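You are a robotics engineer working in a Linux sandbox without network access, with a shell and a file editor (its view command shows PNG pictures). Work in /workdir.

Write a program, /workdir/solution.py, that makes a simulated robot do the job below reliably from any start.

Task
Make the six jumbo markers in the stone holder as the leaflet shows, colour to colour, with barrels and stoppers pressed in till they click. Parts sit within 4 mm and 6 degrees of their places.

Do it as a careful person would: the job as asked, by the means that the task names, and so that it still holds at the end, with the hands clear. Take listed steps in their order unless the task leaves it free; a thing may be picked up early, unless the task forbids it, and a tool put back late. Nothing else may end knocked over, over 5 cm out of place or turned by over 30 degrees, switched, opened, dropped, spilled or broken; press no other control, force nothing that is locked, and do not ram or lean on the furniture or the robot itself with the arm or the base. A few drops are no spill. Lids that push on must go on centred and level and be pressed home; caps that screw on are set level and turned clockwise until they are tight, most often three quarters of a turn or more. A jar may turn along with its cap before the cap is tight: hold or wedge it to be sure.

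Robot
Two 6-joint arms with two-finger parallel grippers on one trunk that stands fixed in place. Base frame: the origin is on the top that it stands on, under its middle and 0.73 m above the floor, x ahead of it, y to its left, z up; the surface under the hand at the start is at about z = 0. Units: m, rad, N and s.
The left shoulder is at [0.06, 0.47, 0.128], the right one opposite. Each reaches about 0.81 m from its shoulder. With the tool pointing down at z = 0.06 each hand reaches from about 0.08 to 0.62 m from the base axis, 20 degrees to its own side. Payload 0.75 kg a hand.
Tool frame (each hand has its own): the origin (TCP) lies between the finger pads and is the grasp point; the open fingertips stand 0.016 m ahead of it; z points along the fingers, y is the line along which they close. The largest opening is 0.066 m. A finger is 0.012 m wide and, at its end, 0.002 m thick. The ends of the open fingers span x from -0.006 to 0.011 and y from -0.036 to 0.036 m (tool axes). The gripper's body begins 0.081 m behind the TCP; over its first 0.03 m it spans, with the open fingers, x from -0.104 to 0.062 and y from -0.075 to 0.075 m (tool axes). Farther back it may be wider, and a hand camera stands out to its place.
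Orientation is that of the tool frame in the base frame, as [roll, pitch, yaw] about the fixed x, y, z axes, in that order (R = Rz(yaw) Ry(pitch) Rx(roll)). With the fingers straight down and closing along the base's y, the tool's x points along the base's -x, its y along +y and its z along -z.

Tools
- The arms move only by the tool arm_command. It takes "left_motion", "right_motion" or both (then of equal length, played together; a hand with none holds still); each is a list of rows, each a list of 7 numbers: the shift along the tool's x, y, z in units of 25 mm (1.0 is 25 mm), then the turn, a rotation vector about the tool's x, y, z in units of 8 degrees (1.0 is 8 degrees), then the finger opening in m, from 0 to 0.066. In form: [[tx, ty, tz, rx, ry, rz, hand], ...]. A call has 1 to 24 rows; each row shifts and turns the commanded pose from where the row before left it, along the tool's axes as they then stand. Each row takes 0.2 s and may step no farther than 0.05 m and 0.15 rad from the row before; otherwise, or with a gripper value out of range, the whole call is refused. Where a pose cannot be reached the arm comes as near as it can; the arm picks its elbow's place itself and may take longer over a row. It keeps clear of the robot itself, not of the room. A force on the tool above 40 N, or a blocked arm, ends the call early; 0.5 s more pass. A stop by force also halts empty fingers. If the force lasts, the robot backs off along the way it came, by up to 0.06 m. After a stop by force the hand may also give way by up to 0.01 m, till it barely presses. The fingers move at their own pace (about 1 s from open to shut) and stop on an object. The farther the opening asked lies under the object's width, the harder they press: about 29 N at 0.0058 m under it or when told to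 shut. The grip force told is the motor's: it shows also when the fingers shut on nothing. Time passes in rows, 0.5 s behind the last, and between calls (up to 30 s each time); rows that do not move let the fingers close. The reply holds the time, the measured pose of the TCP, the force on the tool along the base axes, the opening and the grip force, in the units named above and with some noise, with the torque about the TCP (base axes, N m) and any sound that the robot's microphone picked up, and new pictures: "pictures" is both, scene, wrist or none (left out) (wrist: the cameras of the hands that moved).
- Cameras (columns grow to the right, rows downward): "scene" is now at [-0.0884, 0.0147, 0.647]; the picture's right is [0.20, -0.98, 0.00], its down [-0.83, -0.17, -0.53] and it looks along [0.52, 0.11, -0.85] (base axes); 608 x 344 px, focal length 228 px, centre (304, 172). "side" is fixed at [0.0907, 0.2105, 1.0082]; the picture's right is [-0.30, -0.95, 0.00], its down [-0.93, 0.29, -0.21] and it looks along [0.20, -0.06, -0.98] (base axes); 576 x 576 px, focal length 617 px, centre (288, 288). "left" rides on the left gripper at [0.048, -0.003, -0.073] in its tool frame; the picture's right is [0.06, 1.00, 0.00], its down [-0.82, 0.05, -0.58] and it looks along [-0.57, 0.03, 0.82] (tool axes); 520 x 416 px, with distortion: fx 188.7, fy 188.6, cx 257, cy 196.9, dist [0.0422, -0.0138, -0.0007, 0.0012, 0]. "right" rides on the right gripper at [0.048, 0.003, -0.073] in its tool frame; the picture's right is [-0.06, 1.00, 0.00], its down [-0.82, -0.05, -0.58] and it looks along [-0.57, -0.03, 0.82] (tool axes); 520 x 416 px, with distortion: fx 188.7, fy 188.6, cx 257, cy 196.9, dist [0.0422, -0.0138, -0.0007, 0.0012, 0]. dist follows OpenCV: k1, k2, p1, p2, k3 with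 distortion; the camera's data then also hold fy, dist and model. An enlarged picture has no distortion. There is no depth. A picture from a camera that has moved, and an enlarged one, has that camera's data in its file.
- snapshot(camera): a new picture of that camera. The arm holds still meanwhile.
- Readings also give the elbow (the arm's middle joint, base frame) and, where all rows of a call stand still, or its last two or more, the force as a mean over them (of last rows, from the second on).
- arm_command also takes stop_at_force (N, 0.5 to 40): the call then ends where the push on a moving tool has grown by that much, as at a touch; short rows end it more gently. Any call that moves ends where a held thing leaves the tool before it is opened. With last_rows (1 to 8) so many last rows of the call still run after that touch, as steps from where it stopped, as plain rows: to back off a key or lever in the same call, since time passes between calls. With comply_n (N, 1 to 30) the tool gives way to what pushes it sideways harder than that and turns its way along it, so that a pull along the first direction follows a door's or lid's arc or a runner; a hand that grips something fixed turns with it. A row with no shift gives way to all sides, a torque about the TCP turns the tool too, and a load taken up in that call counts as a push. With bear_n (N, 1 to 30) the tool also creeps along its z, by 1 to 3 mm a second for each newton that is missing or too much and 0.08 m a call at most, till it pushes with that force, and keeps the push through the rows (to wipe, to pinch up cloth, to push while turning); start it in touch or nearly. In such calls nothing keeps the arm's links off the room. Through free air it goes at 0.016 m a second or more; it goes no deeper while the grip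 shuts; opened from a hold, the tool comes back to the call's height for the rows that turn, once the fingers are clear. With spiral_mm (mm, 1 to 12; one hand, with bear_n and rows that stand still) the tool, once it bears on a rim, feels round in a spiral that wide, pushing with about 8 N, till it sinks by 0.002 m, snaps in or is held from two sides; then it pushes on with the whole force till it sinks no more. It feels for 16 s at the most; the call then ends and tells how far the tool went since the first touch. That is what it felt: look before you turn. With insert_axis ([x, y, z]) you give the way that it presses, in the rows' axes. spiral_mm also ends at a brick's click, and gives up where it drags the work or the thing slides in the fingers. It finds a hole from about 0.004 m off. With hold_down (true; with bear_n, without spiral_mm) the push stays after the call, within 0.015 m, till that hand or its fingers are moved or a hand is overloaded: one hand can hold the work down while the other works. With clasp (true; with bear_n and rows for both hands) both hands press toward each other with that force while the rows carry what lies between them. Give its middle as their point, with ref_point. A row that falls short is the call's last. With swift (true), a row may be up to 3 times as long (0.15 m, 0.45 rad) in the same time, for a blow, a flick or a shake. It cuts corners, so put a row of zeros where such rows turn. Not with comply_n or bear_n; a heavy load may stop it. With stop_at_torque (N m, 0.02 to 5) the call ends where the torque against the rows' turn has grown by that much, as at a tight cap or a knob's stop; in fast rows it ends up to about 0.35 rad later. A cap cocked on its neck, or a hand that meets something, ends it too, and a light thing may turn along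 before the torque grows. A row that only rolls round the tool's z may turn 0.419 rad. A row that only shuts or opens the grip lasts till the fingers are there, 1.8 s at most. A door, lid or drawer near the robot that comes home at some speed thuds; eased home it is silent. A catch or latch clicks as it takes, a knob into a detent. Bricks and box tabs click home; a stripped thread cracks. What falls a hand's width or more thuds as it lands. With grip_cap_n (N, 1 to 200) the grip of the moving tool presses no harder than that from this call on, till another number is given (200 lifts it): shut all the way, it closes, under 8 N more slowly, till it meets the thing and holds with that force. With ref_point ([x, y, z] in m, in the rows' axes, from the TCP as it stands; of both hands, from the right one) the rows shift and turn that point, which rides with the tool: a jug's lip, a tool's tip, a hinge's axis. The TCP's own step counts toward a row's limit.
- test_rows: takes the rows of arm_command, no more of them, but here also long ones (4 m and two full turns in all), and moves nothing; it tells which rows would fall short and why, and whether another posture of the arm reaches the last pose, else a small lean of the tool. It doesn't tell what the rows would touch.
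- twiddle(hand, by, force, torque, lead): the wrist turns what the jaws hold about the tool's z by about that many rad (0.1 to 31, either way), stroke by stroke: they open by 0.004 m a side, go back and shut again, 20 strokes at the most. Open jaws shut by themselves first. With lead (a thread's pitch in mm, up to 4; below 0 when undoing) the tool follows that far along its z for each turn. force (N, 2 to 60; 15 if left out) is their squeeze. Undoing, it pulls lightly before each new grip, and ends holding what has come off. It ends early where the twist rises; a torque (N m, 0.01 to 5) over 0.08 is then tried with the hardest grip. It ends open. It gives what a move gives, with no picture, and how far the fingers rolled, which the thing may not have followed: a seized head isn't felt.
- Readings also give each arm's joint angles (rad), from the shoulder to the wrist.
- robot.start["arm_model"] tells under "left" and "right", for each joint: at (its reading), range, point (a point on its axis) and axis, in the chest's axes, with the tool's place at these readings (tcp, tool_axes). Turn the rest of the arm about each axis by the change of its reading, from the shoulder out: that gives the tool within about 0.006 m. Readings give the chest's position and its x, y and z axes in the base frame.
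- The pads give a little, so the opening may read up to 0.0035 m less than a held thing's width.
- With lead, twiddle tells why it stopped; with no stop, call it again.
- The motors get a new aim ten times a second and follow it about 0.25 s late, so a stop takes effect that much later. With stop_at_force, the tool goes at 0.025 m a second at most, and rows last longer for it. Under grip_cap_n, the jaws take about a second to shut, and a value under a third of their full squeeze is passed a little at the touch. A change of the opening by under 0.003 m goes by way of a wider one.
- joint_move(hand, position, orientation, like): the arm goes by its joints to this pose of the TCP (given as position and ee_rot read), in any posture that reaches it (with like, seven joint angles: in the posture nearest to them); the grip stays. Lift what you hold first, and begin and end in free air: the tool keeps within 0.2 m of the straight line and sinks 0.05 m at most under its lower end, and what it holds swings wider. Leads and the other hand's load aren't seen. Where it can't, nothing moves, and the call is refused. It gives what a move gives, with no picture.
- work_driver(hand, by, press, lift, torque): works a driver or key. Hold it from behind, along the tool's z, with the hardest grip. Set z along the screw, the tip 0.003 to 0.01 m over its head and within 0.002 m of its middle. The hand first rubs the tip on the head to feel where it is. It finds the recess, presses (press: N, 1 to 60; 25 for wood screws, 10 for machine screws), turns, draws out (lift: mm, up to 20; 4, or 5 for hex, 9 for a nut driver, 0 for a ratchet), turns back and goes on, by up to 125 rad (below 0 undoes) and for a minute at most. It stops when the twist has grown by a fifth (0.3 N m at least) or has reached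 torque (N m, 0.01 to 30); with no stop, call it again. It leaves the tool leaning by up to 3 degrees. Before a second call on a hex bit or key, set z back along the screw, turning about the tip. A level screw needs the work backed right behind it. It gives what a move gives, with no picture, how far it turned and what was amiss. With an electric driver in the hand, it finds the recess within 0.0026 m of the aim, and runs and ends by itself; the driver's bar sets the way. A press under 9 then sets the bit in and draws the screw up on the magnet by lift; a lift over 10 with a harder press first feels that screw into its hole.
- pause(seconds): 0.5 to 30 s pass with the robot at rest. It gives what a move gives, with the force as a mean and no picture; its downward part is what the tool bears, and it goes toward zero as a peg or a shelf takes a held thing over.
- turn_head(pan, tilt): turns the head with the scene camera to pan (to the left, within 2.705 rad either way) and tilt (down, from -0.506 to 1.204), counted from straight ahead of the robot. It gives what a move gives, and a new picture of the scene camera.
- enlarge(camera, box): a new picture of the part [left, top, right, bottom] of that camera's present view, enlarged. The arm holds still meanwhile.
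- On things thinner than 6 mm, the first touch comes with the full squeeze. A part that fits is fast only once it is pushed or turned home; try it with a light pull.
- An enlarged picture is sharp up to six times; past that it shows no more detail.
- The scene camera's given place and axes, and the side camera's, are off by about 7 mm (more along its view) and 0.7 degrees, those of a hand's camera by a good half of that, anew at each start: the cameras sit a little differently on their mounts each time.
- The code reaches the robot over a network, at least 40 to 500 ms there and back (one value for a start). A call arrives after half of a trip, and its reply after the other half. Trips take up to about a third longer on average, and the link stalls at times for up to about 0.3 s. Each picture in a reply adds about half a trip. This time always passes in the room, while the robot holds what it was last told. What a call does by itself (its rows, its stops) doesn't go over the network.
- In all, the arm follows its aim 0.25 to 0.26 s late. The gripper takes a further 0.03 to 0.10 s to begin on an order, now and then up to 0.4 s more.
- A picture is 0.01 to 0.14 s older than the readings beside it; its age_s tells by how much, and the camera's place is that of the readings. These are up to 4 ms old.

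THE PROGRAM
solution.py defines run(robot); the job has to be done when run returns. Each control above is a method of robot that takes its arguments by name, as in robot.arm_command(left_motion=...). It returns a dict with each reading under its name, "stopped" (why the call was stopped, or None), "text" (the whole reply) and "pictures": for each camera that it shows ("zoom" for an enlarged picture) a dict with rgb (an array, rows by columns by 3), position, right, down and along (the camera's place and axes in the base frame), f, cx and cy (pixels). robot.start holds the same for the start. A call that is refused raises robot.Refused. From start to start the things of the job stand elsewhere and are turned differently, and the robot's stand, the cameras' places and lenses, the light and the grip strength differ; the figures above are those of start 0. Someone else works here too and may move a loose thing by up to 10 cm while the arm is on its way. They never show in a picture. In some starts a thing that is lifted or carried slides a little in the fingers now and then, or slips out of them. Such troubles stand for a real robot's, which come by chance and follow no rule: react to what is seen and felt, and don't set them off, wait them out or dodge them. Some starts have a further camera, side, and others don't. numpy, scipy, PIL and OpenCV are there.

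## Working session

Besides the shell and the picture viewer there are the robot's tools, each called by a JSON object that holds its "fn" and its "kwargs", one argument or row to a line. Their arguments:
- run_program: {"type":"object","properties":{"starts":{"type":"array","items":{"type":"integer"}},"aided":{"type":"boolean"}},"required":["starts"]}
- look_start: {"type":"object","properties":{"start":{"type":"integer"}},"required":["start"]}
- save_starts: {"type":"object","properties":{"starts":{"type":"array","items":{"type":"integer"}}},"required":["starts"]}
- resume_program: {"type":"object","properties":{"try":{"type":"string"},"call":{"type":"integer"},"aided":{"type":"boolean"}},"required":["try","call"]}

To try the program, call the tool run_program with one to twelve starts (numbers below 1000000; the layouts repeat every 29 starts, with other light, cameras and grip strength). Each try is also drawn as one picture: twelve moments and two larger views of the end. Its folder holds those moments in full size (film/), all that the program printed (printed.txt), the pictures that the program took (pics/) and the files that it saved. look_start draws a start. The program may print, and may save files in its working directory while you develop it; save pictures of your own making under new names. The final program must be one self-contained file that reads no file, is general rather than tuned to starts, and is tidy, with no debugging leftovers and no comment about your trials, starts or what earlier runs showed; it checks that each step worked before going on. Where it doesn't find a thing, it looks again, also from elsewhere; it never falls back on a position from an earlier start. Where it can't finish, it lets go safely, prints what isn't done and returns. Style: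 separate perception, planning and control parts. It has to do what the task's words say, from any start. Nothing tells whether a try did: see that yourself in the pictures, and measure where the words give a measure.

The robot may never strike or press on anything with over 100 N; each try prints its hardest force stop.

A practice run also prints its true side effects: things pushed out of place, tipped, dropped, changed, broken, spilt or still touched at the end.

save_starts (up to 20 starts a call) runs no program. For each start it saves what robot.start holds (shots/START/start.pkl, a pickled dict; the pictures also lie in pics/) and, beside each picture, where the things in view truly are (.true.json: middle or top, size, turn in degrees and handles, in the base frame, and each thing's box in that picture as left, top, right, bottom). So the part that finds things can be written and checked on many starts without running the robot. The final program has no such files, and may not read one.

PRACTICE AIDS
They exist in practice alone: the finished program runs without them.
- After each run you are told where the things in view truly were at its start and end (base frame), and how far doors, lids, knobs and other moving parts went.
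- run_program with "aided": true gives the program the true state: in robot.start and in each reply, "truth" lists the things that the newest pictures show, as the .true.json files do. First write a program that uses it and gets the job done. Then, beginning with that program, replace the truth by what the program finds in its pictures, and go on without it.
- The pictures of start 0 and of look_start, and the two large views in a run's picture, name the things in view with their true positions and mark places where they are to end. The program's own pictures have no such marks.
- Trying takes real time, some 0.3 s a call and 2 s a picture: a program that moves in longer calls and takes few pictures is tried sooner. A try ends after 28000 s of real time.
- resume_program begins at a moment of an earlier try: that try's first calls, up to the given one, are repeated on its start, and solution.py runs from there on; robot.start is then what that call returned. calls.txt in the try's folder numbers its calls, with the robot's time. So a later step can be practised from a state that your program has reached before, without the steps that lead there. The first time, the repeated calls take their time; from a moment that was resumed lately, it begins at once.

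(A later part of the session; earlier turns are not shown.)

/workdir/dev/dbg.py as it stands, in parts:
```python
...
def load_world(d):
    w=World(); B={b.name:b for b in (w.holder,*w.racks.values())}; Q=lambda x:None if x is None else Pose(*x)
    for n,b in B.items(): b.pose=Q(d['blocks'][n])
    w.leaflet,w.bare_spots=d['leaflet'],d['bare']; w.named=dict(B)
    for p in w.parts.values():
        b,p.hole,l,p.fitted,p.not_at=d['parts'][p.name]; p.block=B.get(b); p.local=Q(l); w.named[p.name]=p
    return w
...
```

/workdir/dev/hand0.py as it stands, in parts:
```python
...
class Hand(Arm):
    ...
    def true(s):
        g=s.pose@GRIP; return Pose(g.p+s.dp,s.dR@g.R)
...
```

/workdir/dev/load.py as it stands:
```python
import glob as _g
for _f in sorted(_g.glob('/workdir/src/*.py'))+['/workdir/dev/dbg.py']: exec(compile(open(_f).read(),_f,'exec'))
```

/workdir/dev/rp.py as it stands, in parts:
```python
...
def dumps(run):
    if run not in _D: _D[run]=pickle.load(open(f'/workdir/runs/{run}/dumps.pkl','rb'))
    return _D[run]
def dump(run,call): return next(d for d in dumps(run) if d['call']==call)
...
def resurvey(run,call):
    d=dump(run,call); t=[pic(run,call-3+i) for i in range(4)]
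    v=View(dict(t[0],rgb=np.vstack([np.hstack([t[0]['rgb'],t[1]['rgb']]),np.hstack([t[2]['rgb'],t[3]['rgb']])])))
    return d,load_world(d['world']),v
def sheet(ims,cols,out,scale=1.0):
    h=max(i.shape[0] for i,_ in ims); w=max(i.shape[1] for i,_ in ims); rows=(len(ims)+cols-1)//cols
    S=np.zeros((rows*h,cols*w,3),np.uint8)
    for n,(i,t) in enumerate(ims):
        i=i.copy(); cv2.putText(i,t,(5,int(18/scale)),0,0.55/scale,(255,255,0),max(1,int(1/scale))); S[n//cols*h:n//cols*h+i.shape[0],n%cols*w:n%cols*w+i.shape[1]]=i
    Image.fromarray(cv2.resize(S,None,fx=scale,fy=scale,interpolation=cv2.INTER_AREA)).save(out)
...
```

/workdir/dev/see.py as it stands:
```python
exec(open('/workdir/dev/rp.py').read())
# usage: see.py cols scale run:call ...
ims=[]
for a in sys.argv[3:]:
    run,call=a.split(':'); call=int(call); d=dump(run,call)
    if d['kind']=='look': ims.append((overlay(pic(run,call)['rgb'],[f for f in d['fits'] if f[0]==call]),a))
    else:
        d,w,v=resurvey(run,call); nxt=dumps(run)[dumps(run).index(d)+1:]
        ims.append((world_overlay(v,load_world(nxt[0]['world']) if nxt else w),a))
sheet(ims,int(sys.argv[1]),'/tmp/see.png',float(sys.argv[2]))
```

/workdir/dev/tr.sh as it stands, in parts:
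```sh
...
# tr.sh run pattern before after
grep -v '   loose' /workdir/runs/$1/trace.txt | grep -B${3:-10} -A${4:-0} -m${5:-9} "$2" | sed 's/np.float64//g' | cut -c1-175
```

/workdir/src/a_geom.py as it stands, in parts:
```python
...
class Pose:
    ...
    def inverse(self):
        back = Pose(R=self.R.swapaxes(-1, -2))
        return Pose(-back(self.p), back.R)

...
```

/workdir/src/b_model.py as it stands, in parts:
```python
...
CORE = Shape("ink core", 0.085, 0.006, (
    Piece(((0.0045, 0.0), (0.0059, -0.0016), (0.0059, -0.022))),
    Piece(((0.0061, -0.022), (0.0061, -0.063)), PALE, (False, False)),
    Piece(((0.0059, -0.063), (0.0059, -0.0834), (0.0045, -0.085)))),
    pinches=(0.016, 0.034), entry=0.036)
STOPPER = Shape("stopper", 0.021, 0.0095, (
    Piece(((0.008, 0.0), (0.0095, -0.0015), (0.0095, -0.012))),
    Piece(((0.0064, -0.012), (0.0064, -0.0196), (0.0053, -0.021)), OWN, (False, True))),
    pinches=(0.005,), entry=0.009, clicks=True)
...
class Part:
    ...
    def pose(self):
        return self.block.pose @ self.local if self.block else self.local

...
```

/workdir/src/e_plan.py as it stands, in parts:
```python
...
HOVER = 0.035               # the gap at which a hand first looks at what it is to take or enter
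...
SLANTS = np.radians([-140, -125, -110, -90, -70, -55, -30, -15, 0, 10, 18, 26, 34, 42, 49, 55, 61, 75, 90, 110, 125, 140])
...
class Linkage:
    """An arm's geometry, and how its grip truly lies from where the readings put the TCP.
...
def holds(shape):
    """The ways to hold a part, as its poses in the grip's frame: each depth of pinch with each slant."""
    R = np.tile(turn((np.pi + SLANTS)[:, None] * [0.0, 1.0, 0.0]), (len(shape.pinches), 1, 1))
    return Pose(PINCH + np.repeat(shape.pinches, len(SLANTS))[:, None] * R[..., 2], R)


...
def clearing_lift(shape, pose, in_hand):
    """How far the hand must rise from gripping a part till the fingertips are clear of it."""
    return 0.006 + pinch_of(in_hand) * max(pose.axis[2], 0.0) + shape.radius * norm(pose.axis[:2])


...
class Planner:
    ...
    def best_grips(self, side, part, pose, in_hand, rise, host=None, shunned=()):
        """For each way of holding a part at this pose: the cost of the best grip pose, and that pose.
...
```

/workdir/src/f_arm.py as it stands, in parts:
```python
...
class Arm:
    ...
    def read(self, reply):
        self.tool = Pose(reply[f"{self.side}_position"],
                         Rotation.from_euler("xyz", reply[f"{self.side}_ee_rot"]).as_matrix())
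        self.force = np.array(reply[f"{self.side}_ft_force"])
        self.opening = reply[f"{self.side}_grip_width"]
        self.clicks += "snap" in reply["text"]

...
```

View /tmp/see.png

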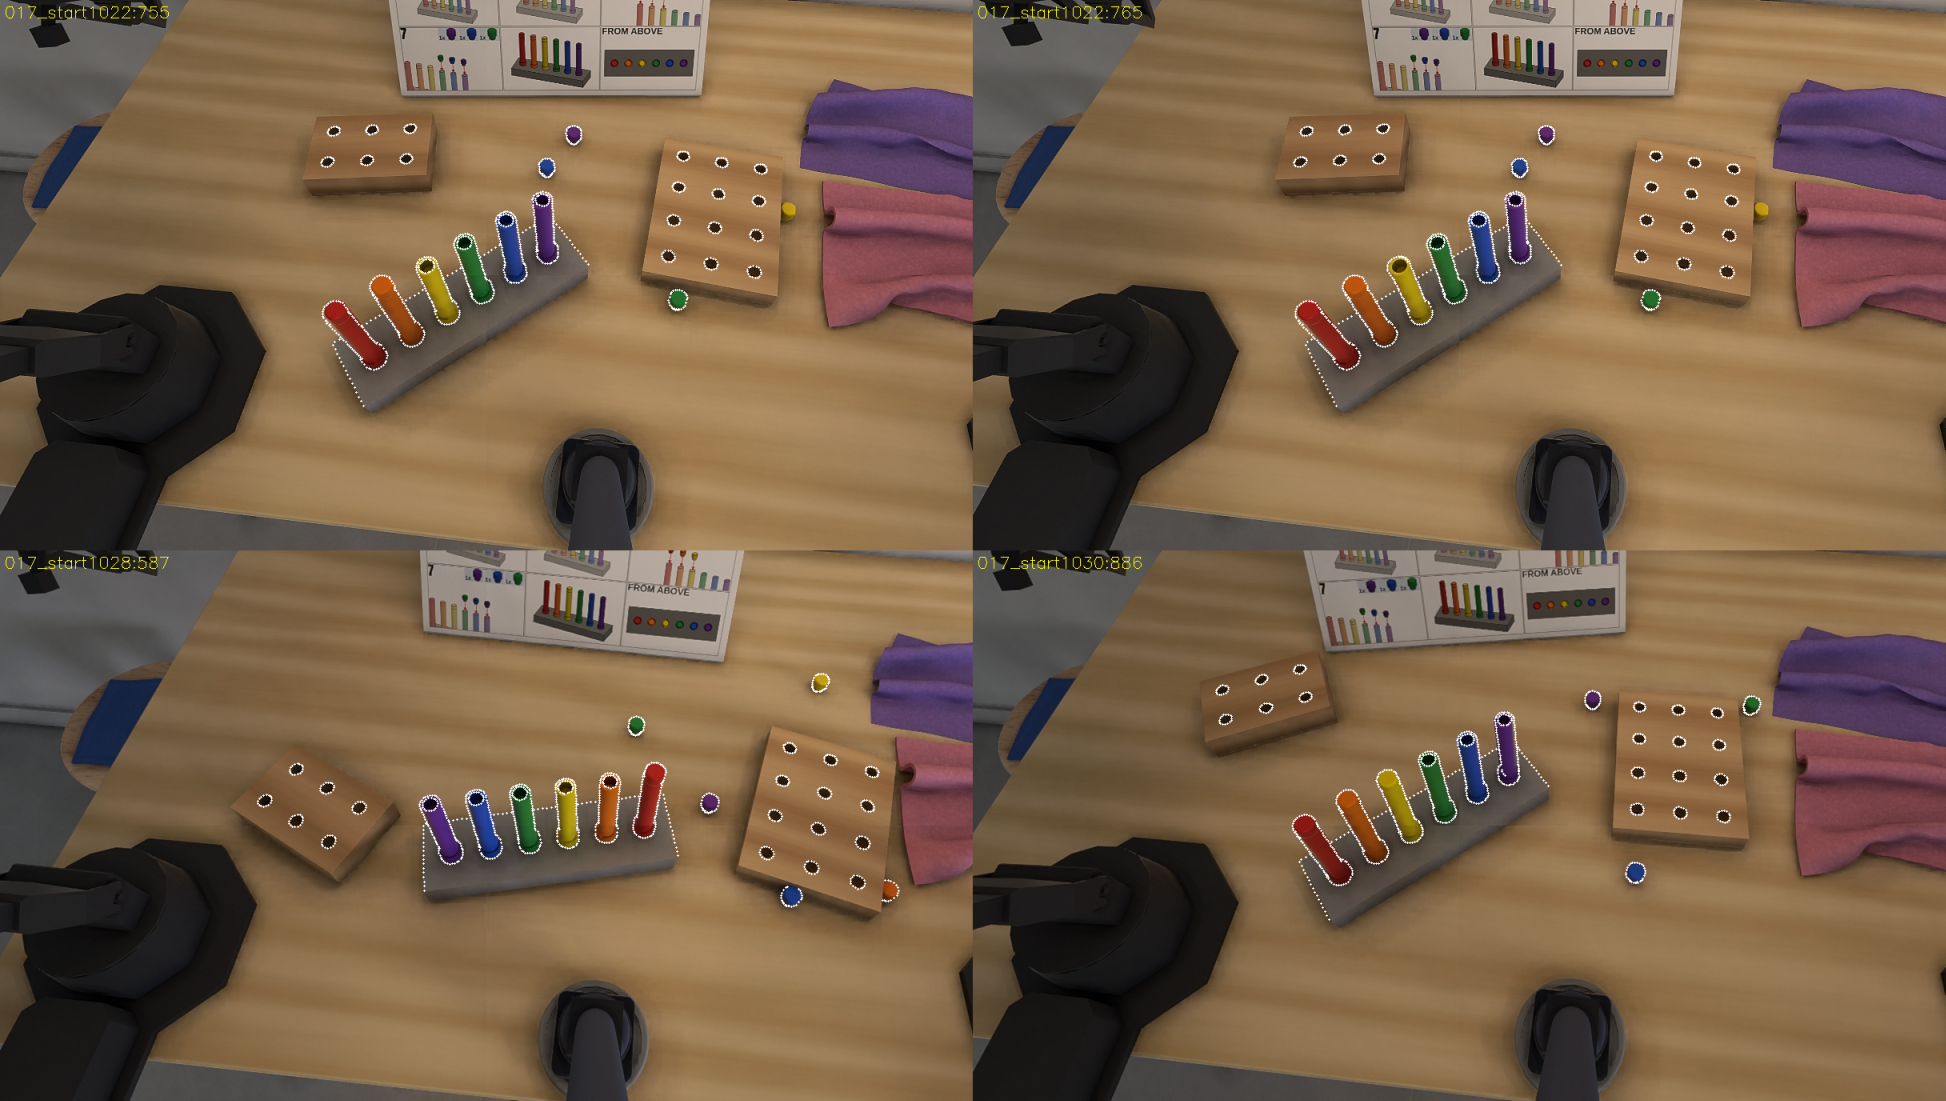

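```bash
cd /workdir; export OMP_NUM_THREADS=1 OPENBLAS_NUM_THREADS=1; for s in 1022 1028 1030; do echo == $s; grep -E 'SURVEY|block core' runs/017_start$s/trace.txt | head -12 | cut -c1-100; done; ls runs/017_start1028; python3 - <<'E'
exec(open('/workdir/dev/rp.py').read())
ims=[]
for r in ('1022','1028','1030'):
    run='017_start'+r
    D=[d for d in dumps(run) if d['kind']=='survey']
    for d in (D[0],D[2]):
        _,w,v=resurvey(run,d['call'])
        ims.append((np.clip(v.rgb[100:560,600:1216]*255,0,255).astype(np.uint8),f"{r}:{d['call']}"))
sheet(ims,2,'/tmp/see.png',1.0)
E
```

```text
== 1022
SURVEY #11
  block core rack [ 0.32 -0.11  0.  ] 312 0.95 6
  block core rack [ 0.35 -0.14  0.  ] 264 0.8 6
  block core rack [ 0.35 -0.09  0.  ] 264 0.8 6
  block core rack [ 0.32 -0.11  0.  ] 312 0.95 6
SURVEY #285
  block core rack [ 0.32 -0.11  0.  ] 311 0.94 6
SURVEY #609
  block core rack [ 0.31 -0.12  0.  ] 191 0.99 0
SURVEY #705
  block core rack [ 0.31 -0.12  0.  ] 191 0.99 0
SURVEY #755
== 1028
SURVEY #11
  block core rack [ 0.27 -0.22  0.  ] 313 0.93 6
  block core rack [ 0.29 -0.25  0.  ] 272 0.81 6
  block core rack [ 0.24 -0.24  0.  ] 208 0.79 3
  block core rack [ 0.27 -0.22  0.  ] 313 0.93 6
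SURVEY #283
  block core rack [ 0.27 -0.22  0.  ] 314 0.93 6
SURVEY #539
  block core rack [ 0.26 -0.23  0.  ] 142 0.74 0
SURVEY #587
  block core rack [ 0.26 -0.23  0.  ] 158 0.82 0
SURVEY #592
== 1030
SURVEY #11
  block core rack [ 0.32 -0.1   0.  ] 313 0.95 6
  block core rack [ 0.34 -0.13  0.  ] 267 0.81 6
  block core rack [ 0.37 -0.1   0.  ] 265 0.83 6
  block core rack [ 0.32 -0.1   0.  ] 313 0.95 6
SURVEY #285
  block core rack [ 0.32 -0.1   0.  ] 314 0.95 6
SURVEY #506
  block core rack [ 0.32 -0.11  0.  ] 251 0.96 3
SURVEY #536
  block core rack [ 0.32 -0.11  0.  ] 217 0.92 2
SURVEY #655
calls.txt
dumps.pkl
film
film.png
pics
printed.txt
solution.py
trace.txt
```

View /tmp/see.png

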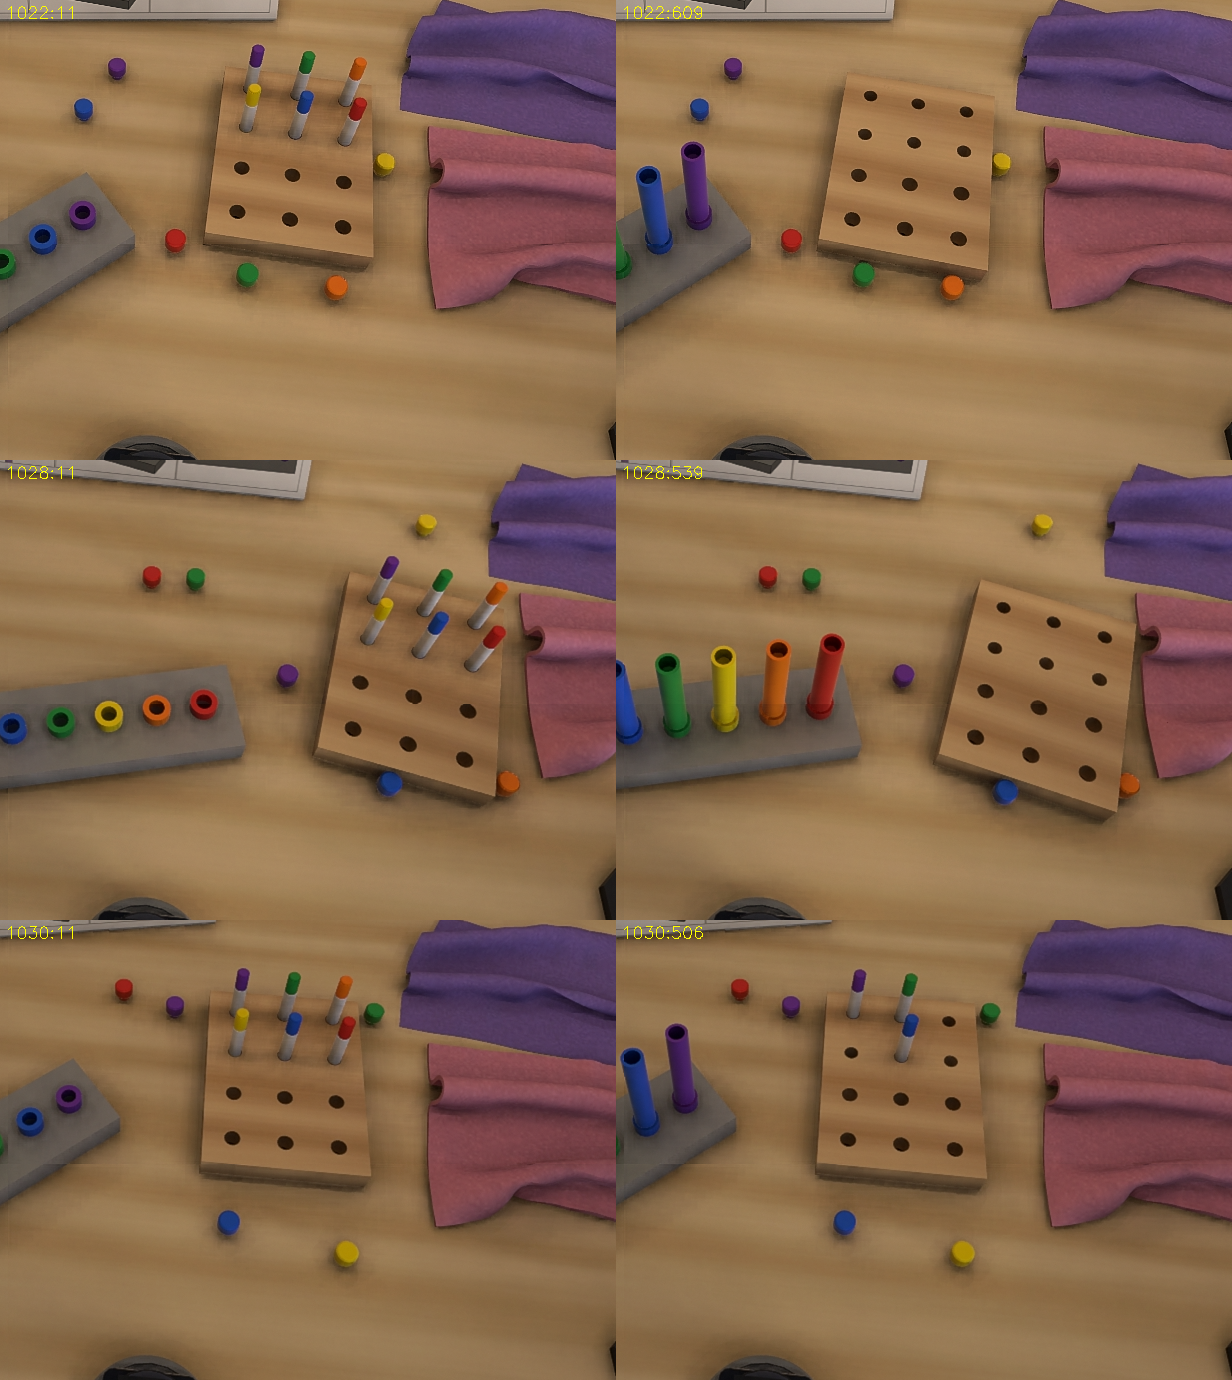

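```bash
cd /workdir; grep -v '   loose' runs/017_start1028/trace.txt | awk '/TAKE red ink/{f=1} f' | head -75 | sed 's/np.float64//g' | cut -c1-165
```

```text
TAKE red ink core right 0.2 [ 0.28 -0.28  0.09] [0. 0. 1.]
      [r #284 t=313.5 n=13 p=[ 273.9 -280.4  261.4] e=[-1.6  -2.05 -3.4 ] a=0.1 f=[-2.2 -2.9 -2.9] w=26.8]  
      [r #285 t=314.9 n=4 p=[ 274.  -278.2  161. ] e=[-1.5   0.15  4.74] a=0.8 f=[-0.5  0.8  3.3] w=26.8]  
  LOOK #286 right span 0.04
    locate core rack 358 0.92 [-1.05  0.93 -2.58] [-2.96 -2.02  5.31]
  offset right [-1.53  4.96 -1.31] [ 0.72 -0.84 -6.31]
    measure red ink core 74 0.93 [-0.11 -0.16 -0.03] [-0. -0.  1.]
      [r #287 t=316.9 n=1 p=[ 280.9 -284.2  158.6] e=[-2.34 -2.67 -2.33] a=0.5 f=[-3.  -3.3 -2.7] w=26.8]  
      [r #288 t=317.8 n=1 p=[ 282.9 -281.4  142.4] e=[-0.34  0.13  4.38] a=0.7 f=[0.8 0.4 2.8] w=26.8]  
  LOOK #289 right span 0.012
    locate core rack 368 0.93 [-0.38 -0.15  0.06] [-0.02  0.02  0.14]
  offset right [-1.98  4.97 -1.28] [ 0.67 -0.82 -6.44]
    measure red ink core 86 0.93 [0.02 0.04 0.03] [-0. -0.  1.]
      [r #290 t=319.6 n=1 p=[ 283.6 -280.1  125.6] e=[0.01 1.54 4.86] a=0.7 f=[0.3 1.2 2.8] w=26.8]  
      [r #291 t=320.4 n=1 p=[ 283.6 -281.   117. ] e=[-0.01  2.    4.3 ] a=0.6 f=[-0.2  0.7  3.1] w=26.8]  
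      [r #292 t=321.2 n=1 p=[ 284.4 -281.4  114. ] e=[0.79 1.9  4.61] a=0.8 f=[0.6 0.8 3.9] w=26.8]  
      [r #293 t=322.0 n=1 p=[ 284.5 -281.7  112.1] e=[1.29 1.72 4.71] a=0.8 f=[ 0.9 -0.2  3.5] w=26.8]  
  lowered 0 [-0.91  0.07 -1.12]
  LOOK #294 right span 0.006
    locate core rack 310 0.95 [-0.61  0.47  0.13] [0.01 0.01 0.06]
  offset right [-2.62  5.52 -1.17] [ 0.64 -0.81 -6.49]
    measure red ink core 97 0.95 [-0.15  0.04  0.04] [-0. -0.  1.]
      [r #295 t=323.7 n=1 p=[ 284.3 -282.1   99. ] e=[1.26 1.44 5.38] a=1.0 f=[-0.2  0.2  3.3] w=26.8]  
      [r #296 t=324.5 n=1 p=[ 284.  -281.9   92.2] e=[1.03 1.62 5.22] a=1.0 f=[0.2 0.6 3.4] w=26.8]  
      [r #297 t=325.3 n=1 p=[ 283.9 -281.8   88.4] e=[0.83 1.8  4.31] a=0.9 f=[0.6 1.  3.8] w=26.8]  
      [r #298 t=326.1 n=1 p=[ 283.9 -282.    86.7] e=[0.69 1.72 4.61] a=1.0 f=[-0.2  0.8  2.9] w=26.8]  
  lowered 0 [ 0.29 -0.06  0.23]
      [r #299 t=327.3 n=1 p=[ 283.6 -282.    85.8] e=[0.39 1.72 3.71] a=0.8 f=[-0.3  0.3  3.2] w=10.6]  
  took red ink core [-8.02 -0.2  -3.16] 25.765945679417634 [-0.43  0.   -0.9 ]
      [r #300 t=328.5 n=3 p=[ 281.8 -285.6  121. ] e=[-1.41 -1.88 -6.09] a=0.7 f=[ 0.1  0.6 -4. ] w=10.6]  
PUT red ink core right 0.1 final
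      [r #301 t=330.2 n=5 p=[ 282.2 -286.7  265.7] e=[ 0.4  -1.1  -5.24] a=0.5 f=[-1.2 -1.9 -3.8] w=10.6]  
      [r #302 t=332.4 n=8 p=[215.1 -47.  267.9] e=[-0.62 -0.89 -3.07] a=1.0 f=[-2.8 -6.7 -2.7] w=10.6]  
  LOOK #303 right span 0.04
    held kept red ink core 87 0.94 [-7.15 -0.11 -3.55] 23.26 [26.42  0.62 74.54]
    locate holder 440 0.94 [ 2.57 -1.85  1.86] [-1.    0.17 -0.52]
  offset right [ 0.37  2.51 -0.5 ] [ 1.09  0.17 -6.11]
      [r #304 t=334.5 n=1 p=[215.9 -36.4 265.5] e=[ 0.53  0.05 -2.37] a=0.6 f=[-2.2 -7.9 -3.9] w=10.6]  
      [r #305 t=335.3 n=1 p=[216.2 -35.  258.2] e=[0.83 1.45 1.26] a=0.5 f=[1.2 2.5 2.6] w=10.6]  
  LOOK #306 right span 0.012
    held kept red ink core 87 0.94 [-7.15 -0.1  -3.54] 23.26 [26.42  0.53 74.55]
    locate holder 444 0.97 [-0.15 -0.5  -0.14] [-0.02 -0.02 -0.  ]
  offset right [ 0.23  1.98 -0.65] [ 1.12  0.19 -6.12]
    measure red barrel 81 1.0 [ 0.48 -0.1  -0.02] [0.   0.01 1.  ]
      [r #307 t=337.1 n=1 p=[217.2 -36.2 241.1] e=[ 1.31  1.41 -0.35] a=0.6 f=[1.  3.9 3.1] w=10.6]  
      [r #308 t=337.9 n=1 p=[216.9 -36.6 234. ] e=[ 1.31  0.92 -1.4 ] a=0.7 f=[0.9 5.2 2.9] w=10.6]  
      [r #309 t=338.7 n=1 p=[217.  -36.2 232.9] e=[ 1.48  0.88 -0.36] a=0.6 f=[1.2 4.6 2.9] w=10.6]  
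      [r #310 t=339.6 n=1 p=[216.8 -36.8 229.4] e=[ 1.45  0.12 -1.86] a=0.7 f=[1.2 5.6 2.9] w=10.6]  
  lowered 0 [-0.05  1.07  0.7 ]
  LOOK #311 right span 0.004
    held kept red ink core 66 0.71 [-7.14 -0.1  -3.54] 23.26 [26.42  0.53 74.55]
    held moved red ink core 81 0.81 [-8.77 -0.34 -1.77] 27.32 [30.24  0.91 73.74]
    locate holder 394 0.95 [ 0.06 -0.14 -0.24] [-0.07  0.01  0.1 ]
  offset right [ 0.19  1.83 -0.98] [ 1.1   0.25 -6.22]
    measure red barrel 77 0.95 [ 0.01  0.19 -0.06] [0.   0.01 1.  ]
      [r #312 t=342.0 n=1 p=[217.1 -35.9 229.3] e=[ 1.74 -0.29  1.09] a=0.6 f=[0.8 2.4 2.6] w=10.6]  
      [r #313 t=342.8 n=1 p=[217.1 -35.7 226.2] e=[ 1.98 -0.19  0.98] a=0.7 f=[1.4 2.  3.1] w=10.6]  
      [r #314 t=343.6 n=1 p=[216.7 -36.2 223.1] e=[ 1.85 -0.62 -0.12] a=0.6 f=[1.3 3.2 2.7] w=10.6]  
  lowered 0 [-0.08  0.5   0.76]
  depth -0.7 push 0.0 tip [ 0.08 -0.48  0.74] top [-0.08 -0.21  0.74]
      [r #315 t=344.4 n=1 p=[217.1 -35.8 221.3] e=[ 2.3  -0.43  1.08] a=0.7 f=[1.9 3.2 3.4] w=10.6]  
  depth 1.1 push 0.7 tip [ 0.56  0.06 -1.06] top [ 0.32  0.18 -1.06]
      [r #316 t=345.2 n=1 p=[216.8 -35.7 218.7] e=[ 2.27 -0.26  1.48] a=0.7 f=[0.8 2.1 3.5] w=10.6]  
  depth 3.6 push 0.8 tip [ 0.33  0.3  -3.65] top [ 0.01  0.27 -3.65]
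      [r #317 t=346.0 n=1 p=[215.5 -35.7 213.6] e=[ 1.11 -0.04  1.38] a=0.7 f=[1.2 2.6 3.1] w=10.6]  
  depth 8.7 push 0.4 tip [-1.04  0.34 -8.75] top [-1.28  0.27 -8.75]
      [r #318 t=346.8 n=1 p=[215.5 -36.2 208.7] e=[ 0.55 -0.29  1.48] a=0.6 f=[0.4 2.9 2.7] w=10.6]  
  depth 13.7 push 0.0 tip [ -1.11  -0.3  -13.66] top [ -1.28  -0.22 -13.66]
      [r #319 t=347.6 n=1 p=[215.2 -36.2 204.1] e=[-0.35 -0.29  1.88] a=0.7 f=[-0.3  2.7  2.9] w=10.6]  
  depth 18.3 push 0.2 tip [ -1.34  -0.16 -18.25] top [ -1.58  -0.23 -18.25]
      [r #320 t=348.4 n=1 p=[216.1 -35.8 201.6] e=[-0.2   0.15  4.38] a=0.7 f=[0.2 0.4 2.4] w=10.6]  
  depth 20.7 push -0.3 tip [ -0.39   0.49 -20.74] top [ -0.69   0.16 -20.74]
      [r #321 t=349.2 n=1 p=[216.6 -36.2 195.9] e=[0.   0.02 3.68] a=0.8 f=[-0.5  1.4  2.8] w=10.6]  
  depth 26.4 push 0.1 tip [  0.19   0.23 -26.44] top [ -0.19  -0.25 -26.44]
      [r #322 t=350.1 n=1 p=[216.8 -36.  191.1] e=[0.16 0.34 3.88] a=0.7 f=[0.  1.6 3. ] w=10.6]  
```

```bash
cd /workdir; export OMP_NUM_THREADS=1 OPENBLAS_NUM_THREADS=1; cat > /tmp/t1.py <<'E'
exec(open('/workdir/dev/rp.py').read())
def planner_of(w):
    return Planner(w,{'left':Linkage(np.array([0.06,0.47,0.128])),'right':Linkage(np.array([0.06,-0.47,0.128]))})
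for run,call,names in (('017_start1028',283,['orange','blue']),('017_start1028',592,['orange','blue']),('017_start1022',770,['yellow']),('017_start1030',886,['green']),('017_start1030',898,['green'])):
    w=load_world(dump(run,call)['world']); pl=planner_of(w)
    for n in names:
        p=w.named[n+' stopper']; rack=w.racks[CORE]
        print(run,call,n,p.pose.p*1000,p.pose.axis,'in rack frame',rack.pose.inverse()(p.pose.p)*1000,'yaw',np.degrees(rack.pose.yaw))
        ways=holds(STOPPER); rise=clearing_lift(STOPPER,p.pose,ways)+HOVER
        for side in pl.linkages:
            c,g=pl.best_grips(side,p,p.pose,ways,rise)
            print('  ',side,{int(round(np.degrees(s))):round(float(x),1) for s,x in zip(SLANTS,c) if np.isfinite(x)})
E
python3 /tmp/t1.py; python3 - <<'E'
import json,glob
for f in sorted(glob.glob('/workdir/shots/13/pics/*scene*.true.json')):
    j=json.load(open(f)); j=j['things'] if isinstance(j,dict) else j
    for t in j: print({k:v for k,v in t.items() if k!='box'})
E
```

```text
017_start1028 283 orange [ 177.97 -291.95   21.  ] [-0.  0.  1.] in rack frame [ 85.66 -77.08  21.  ] yaw -101.43516695803183
   left {}
   right {18: 1.4}
017_start1028 283 blue [ 168.32 -193.55   21.  ] [-0.  0.  1.] in rack frame [  -8.87 -106.05   21.  ] yaw -101.43516695803183
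   left {}
   right {}
017_start1028 592 orange [ 176.72 -294.69   21.  ] [0. 0. 1.] in rack frame [ 82.29 -64.86  21.  ] yaw -104.50268703554167
   left {}
   right {}
017_start1028 592 blue [ 160.87 -192.74   21.  ] [-0.  0.  1.] in rack frame [ -12.44 -105.74   21.  ] yaw -104.50268703554167
   left {}
   right {}
017_start1022 770 yellow [153.87 172.82 143.42] [-0.02  0.07  1.  ] in rack frame [269.37 190.94 143.42] yaw 83.84925584362973
   left {}
   right {}
017_start1030 886 green [ 395.34 -217.48    1.26] [-0.53  0.85 -0.01] in rack frame [-114.28  -78.46    1.26] yaw 90.24195505518198
   left {}
   right {}
017_start1030 898 green [ 394.92 -218.79    1.38] [-0.62  0.79 -0.01] in rack frame [-115.6   -78.03    1.38] yaw 90.25021645177428
   left {}
   right {}
{'name': 'stone marker holder', 'centre': [0.195, 0.065, 0.02], 'size': [0.27, 0.08, 0.04], 'yaw': 104.0, 'tilt': 0, 'foot_top_z': [0.0, 0.04]}
{'name': 'red ink core', 'centre': [0.288, -0.283, 0.047], 'size': [0.012, 0.012, 0.085], 'yaw': -102.0, 'tilt': 0, 'foot_top_z': [0.004, 0.089]}
{'name': 'orange ink core', 'centre': [0.335, -0.292, 0.047], 'size': [0.012, 0.012, 0.085], 'yaw': -102.0, 'tilt': 0, 'foot_top_z': [0.004, 0.089]}
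{'name': 'yellow ink core', 'centre': [0.307, -0.189, 0.047], 'size': [0.012, 0.012, 0.085], 'yaw': -102.0, 'tilt': 0, 'foot_top_z': [0.004, 0.089]}
{'name': 'green ink core', 'centre': [0.344, -0.245, 0.047], 'size': [0.012, 0.012, 0.085], 'yaw': -102.0, 'tilt': 0, 'foot_top_z': [0.004, 0.089]}
{'name': 'blue ink core', 'centre': [0.297, -0.236, 0.047], 'size': [0.012, 0.012, 0.085], 'yaw': -102.0, 'tilt': 0, 'foot_top_z': [0.004, 0.089]}
{'name': 'purple ink core', 'centre': [0.354, -0.198, 0.047], 'size': [0.012, 0.012, 0.085], 'yaw': -102.0, 'tilt': 0, 'foot_top_z': [0.004, 0.089]}
{'name': 'red marker barrel', 'centre': [0.232, 0.32, 0.071], 'size': [0.019, 0.019, 0.13], 'yaw': -116.0, 'tilt': 0, 'foot_top_z': [0.006, 0.136]}
{'name': 'red end stopper', 'centre': [0.367, 0.019, 0.011], 'size': [0.019, 0.019, 0.021], 'yaw': 26.0, 'tilt': 0, 'foot_top_z': [0.0, 0.021]}
{'name': 'orange marker barrel', 'centre': [0.209, 0.384, 0.071], 'size': [0.019, 0.019, 0.13], 'yaw': -116.0, 'tilt': 0, 'foot_top_z': [0.006, 0.136]}
{'name': 'orange end stopper', 'centre': [0.18, -0.301, 0.011], 'size': [0.019, 0.019, 0.021], 'yaw': 138.0, 'tilt': 0, 'foot_top_z': [0.0, 0.021]}
{'name': 'yellow marker barrel', 'centre': [0.211, 0.277, 0.071], 'size': [0.019, 0.019, 0.13], 'yaw': -116.0, 'tilt': 0, 'foot_top_z': [0.006, 0.136]}
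{'name': 'yellow end stopper', 'centre': [0.464, -0.265, 0.011], 'size': [0.019, 0.019, 0.021], 'yaw': -85.0, 'tilt': 0, 'foot_top_z': [0.0, 0.021]}
{'name': 'green marker barrel', 'centre': [0.168, 0.297, 0.071], 'size': [0.019, 0.019, 0.13], 'yaw': -116.0, 'tilt': 0, 'foot_top_z': [0.006, 0.136]}
{'name': 'green end stopper', 'centre': [0.369, -0.025, 0.011], 'size': [0.019, 0.019, 0.021], 'yaw': -57.0, 'tilt': 0, 'foot_top_z': [0.0, 0.021]}
{'name': 'blue marker barrel', 'centre': [0.252, 0.363, 0.071], 'size': [0.019, 0.019, 0.13], 'yaw': -116.0, 'tilt': 0, 'foot_top_z': [0.006, 0.136]}
```

```bash
cd /workdir; export OMP_NUM_THREADS=1 OPENBLAS_NUM_THREADS=1; grep -v '   loose' runs/017_start1022/trace.txt | awk '/TAKE yellow stopper/{f=1} f' | head -12 | sed 's/np.float64//g' | cut -c1-165; grep -v '   loose' runs/017_start1030/trace.txt | awk '/TAKE green stopper/{f=1} f' | head -12 | sed 's/np.float64//g' | cut -c1-165;  grep -v '   loose' runs/017_start1022/trace.txt | awk '/TAKE orange stopper/{f=1} f' | head -12 | sed 's/np.float64//g' | cut -c1-165; grep -v '   loose' runs/017_start1026/trace.txt | grep -B22 -m1 'TROUBLE.*met some' | sed 's/np.float64//g' | cut -c1-165
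```

```text
TAKE yellow stopper right 5.2 [ 0.33 -0.2   0.02] [-0.  0.  1.]
      [l #744 t=1080.8 n=3 p=[123.4 210.5 259.9] e=[-0.4   2.   -6.22] a=0.7 f=[-0.5  0.4 -3.2] w=33.6]  
      [l #745 t=1085.8 n=21 p=[327.5 469.1 264.7] e=[-1.17  0.14 -1.49] a=0.9 f=[ 3.6 -1.3  2.7] w=33.6]  
      [r #746 t=1091.0 n=21 p=[ 324.7 -231.8  253.7] e=[-2.85 -4.1  -1.91] a=0.2 f=[-3.9 -2.  -1.7] w=33.4]  
      [r #747 t=1093.3 n=7 p=[ 329.6 -227.    76.9] e=[2.05 0.7  4.84] a=1.1 f=[ 1.5 -0.5  3. ] w=33.4]  
  LOOK #748 right span 0.04
    locate core rack 108 0.61 [-4.26 45.16 -6.69] [-2.67  0.35  1.79]
  found yellow stopper 0.0 [(0.0), (0.0), (0.0), (0.0), (0.0), (0.0), (0.0), (0.0)]
TROUBLE the yellow stopper is not where it was
      [r #749 t=1097.5 n=7 p=[ 328.4 -228.3  250.3] e=[-1.2  -1.3  -7.43] a=0.8 f=[-0.6  0.5 -3.3] w=33.4]  
      [r #750 t=1103.0 n=22 p=[ 330.5 -475.6  256. ] e=[ 1.27  0.09 -0.93] a=1.3 f=[ 4.  -0.4  2.4] w=33.4]  
SURVEY #755
TAKE green stopper right 2.0 [ 0.41 -0.2   0.02] [0. 0. 1.]
      [l #873 t=985.6 n=3 p=[195.4 205.  249.7] e=[ 0.4   2.   -7.07] a=0.8 f=[ 0.2 -1.2 -2.4] w=34.5]  
      [l #874 t=990.1 n=19 p=[340.  482.3 253.2] e=[ 1.59 -0.02 -3.37] a=1.0 f=[ 2.2 -0.9  0.3] w=34.5]  
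      [r #875 t=995.5 n=26 p=[ 417.9 -220.4  261.7] e=[ -2.57 -23.13   0.38] a=10.0 f=[-6.7 -2.  -2.3] w=33.7]  
      [r #876 t=996.5 n=26 p=[ 419.9 -201.1  261.2] e=[-0.57 -3.83 -0.12] a=0.4 f=[-7.3 -2.6 -3.4] w=33.7]  
      [r #877 t=998.5 n=7 p=[ 419.4 -195.6   85.2] e=[-1.07  1.67  5.1 ] a=0.4 f=[ 1.5 -1.5  2. ] w=33.7]  
  LOOK #878 right span 0.04
    locate holder 45 0.36 [-26.76 116.28 -10.53] [ 2.28 -5.48  1.09]
  found green stopper 0.61 [(0.61), (0.61), (0.58), (0.41), (0.26)]
REPLAN take
TROUBLE no way to move the green stopper
      [r #879 t=1002.1 n=6 p=[ 420.  -193.4  250.3] e=[  0.6    2.2  -10.89] a=1.6 f=[ 2.1  1.1 -3.2] w=33.7]  
TAKE orange stopper right 2.9 [ 0.2  -0.15  0.02] [-0.  0.  1.]
      [l #692 t=989.8 n=3 p=[ 94.  237.4 257.2] e=[-0.7   1.3  -5.44] a=0.3 f=[-0.1  1.8 -4.2] w=33.4]  
      [l #693 t=994.7 n=20 p=[326.7 468.1 262.2] e=[-1.17 -0.36 -1.62] a=0.7 f=[ 3.7 -0.8  3.7] w=33.4]  
      [r #694 t=1000.6 n=26 p=[ 207.9 -165.9  259.3] e=[ 29.21 -25.67  -3.64] a=4.8 f=[ 0.8 -4.1 -2.2] w=33.4]  
      [r #695 t=1001.8 n=26 p=[ 177.4 -144.4  262.1] e=[-1.29 -4.17 -0.84] a=0.5 f=[ 0.4 -4.9 -2.6] w=33.4]  
      [r #696 t=1004.2 n=7 p=[ 180.2 -140.8   85.9] e=[ 1.51 -0.57  4.19] a=1.1 f=[-0.4  2.   2.2] w=33.4]  
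  LOOK #697 right span 0.04
    locate core rack 152 0.95 [-2.7  11.04  0.58] [ 1.94 -3.66  1.3 ]
  offset right [0.83 5.65 8.23] [-1.11 -2.5  -0.98]
  found orange stopper 0.0 []
TROUBLE the orange stopper is not where it was
      [r #698 t=1007.5 n=6 p=[ 179.8 -142.   250.2] e=[-0.4 -1.2 -7.3] a=1.2 f=[-0.4  0.9 -4. ] w=33.4]  
      [r #714 t=803.7 n=21 p=[ 323.1 -256.6  204.8] e=[ 1.55 -0.37 -2.75] a=0.3 f=[5.3 2.6 1.1] w=33.7]  
      [r #715 t=805.3 n=4 p=[ 322.6 -257.4   91.3] e=[ 1.05 -1.17  3.41] a=0.8 f=[ 1.5 -0.2  1.8] w=33.7]  
  LOOK #716 right span 0.04
    locate core rack 90 0.77 [ 4.89  1.57 -0.67] [-0.11  1.31  0.68]
  offset right [ 7.75  4.87 -0.4 ] [-1.26  0.56  0.77]
  found blue stopper 1.08 [(1.08), (0.61), (0.56), (0.46), (0.06)]
      [r #717 t=807.5 n=1 p=[ 319.6 -251.4   88.7] e=[ 1.12 -1.07 -2.6 ] a=0.6 f=[ 5.9  2.3 -1. ] w=33.7]  
      [r #718 t=808.4 n=1 p=[ 320.1 -251.    72.8] e=[ 1.62 -0.67  4.39] a=0.7 f=[ 0.7 -0.3  2.7] w=33.7]  
  LOOK #719 right span 0.012
    locate core rack 67 0.84 [-2.52 -0.71 -0.17] [ 0.15 -0.32 -0.37]
  offset right [ 5.95  4.28 -0.38] [-0.8   0.43  0.97]
    measure blue stopper 61 0.98 [-1.02 -1.08  0.93] [-0.  0.  1.]
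      [r #720 t=810.0 n=1 p=[ 319.8 -251.2   55.6] e=[ 2.16 -1.01  3.92] a=0.6 f=[0.3 0.7 3.3] w=33.7]  
      [r #721 t=810.8 n=1 p=[ 319.5 -251.3   48. ] e=[ 2.15 -1.31  3.62] a=0.7 f=[0.5 0.1 2.9] w=33.7]  
      [r #722 t=811.6 n=1 p=[ 319.2 -250.7   45.5] e=[ 2.   -0.95  4.25] a=0.7 f=[ 1.1 -0.9  2.4] w=33.7]  
      [r #723 t=812.5 n=1 p=[ 319.3 -250.5   43.7] e=[ 2.1  -0.69  4.45] a=0.7 f=[0.9 0.5 3.3] w=33.7]  
      [r #724 t=813.3 n=1 p=[ 319.2 -250.7   41.9] e=[ 2.05 -0.73  4.65] a=0.7 f=[0.4 1.  3.2] w=33.7]  
  lowered 0 [ 0.   -0.11  0.42]
  LOOK #725 right span 0.006
    locate core rack 33 0.77 [ 0.38  2.67 -1.74] [ 0.52 -0.02  0.1 ]
    measure blue stopper 64 1.0 [ 0.07 -0.52 -0.31] [-0.  0.  1.]
      [r #726 t=815.0 n=1 p=[ 319.8 -250.8   39.5] e=[ 2.61 -0.52  9.35] a=1.2 f=[-7.1 -7.8 19.2] w=32.4]  
TROUBLE the right hand met something on its way down
```

```bash
cd /workdir; export OMP_NUM_THREADS=1 OPENBLAS_NUM_THREADS=1; python3 dev/see.py 3 0.6 017_start1022:748 017_start1030:878 017_start1022:697 017_start1026:716 017_start1026:719 017_start1026:725
```

```text
(no output)
```

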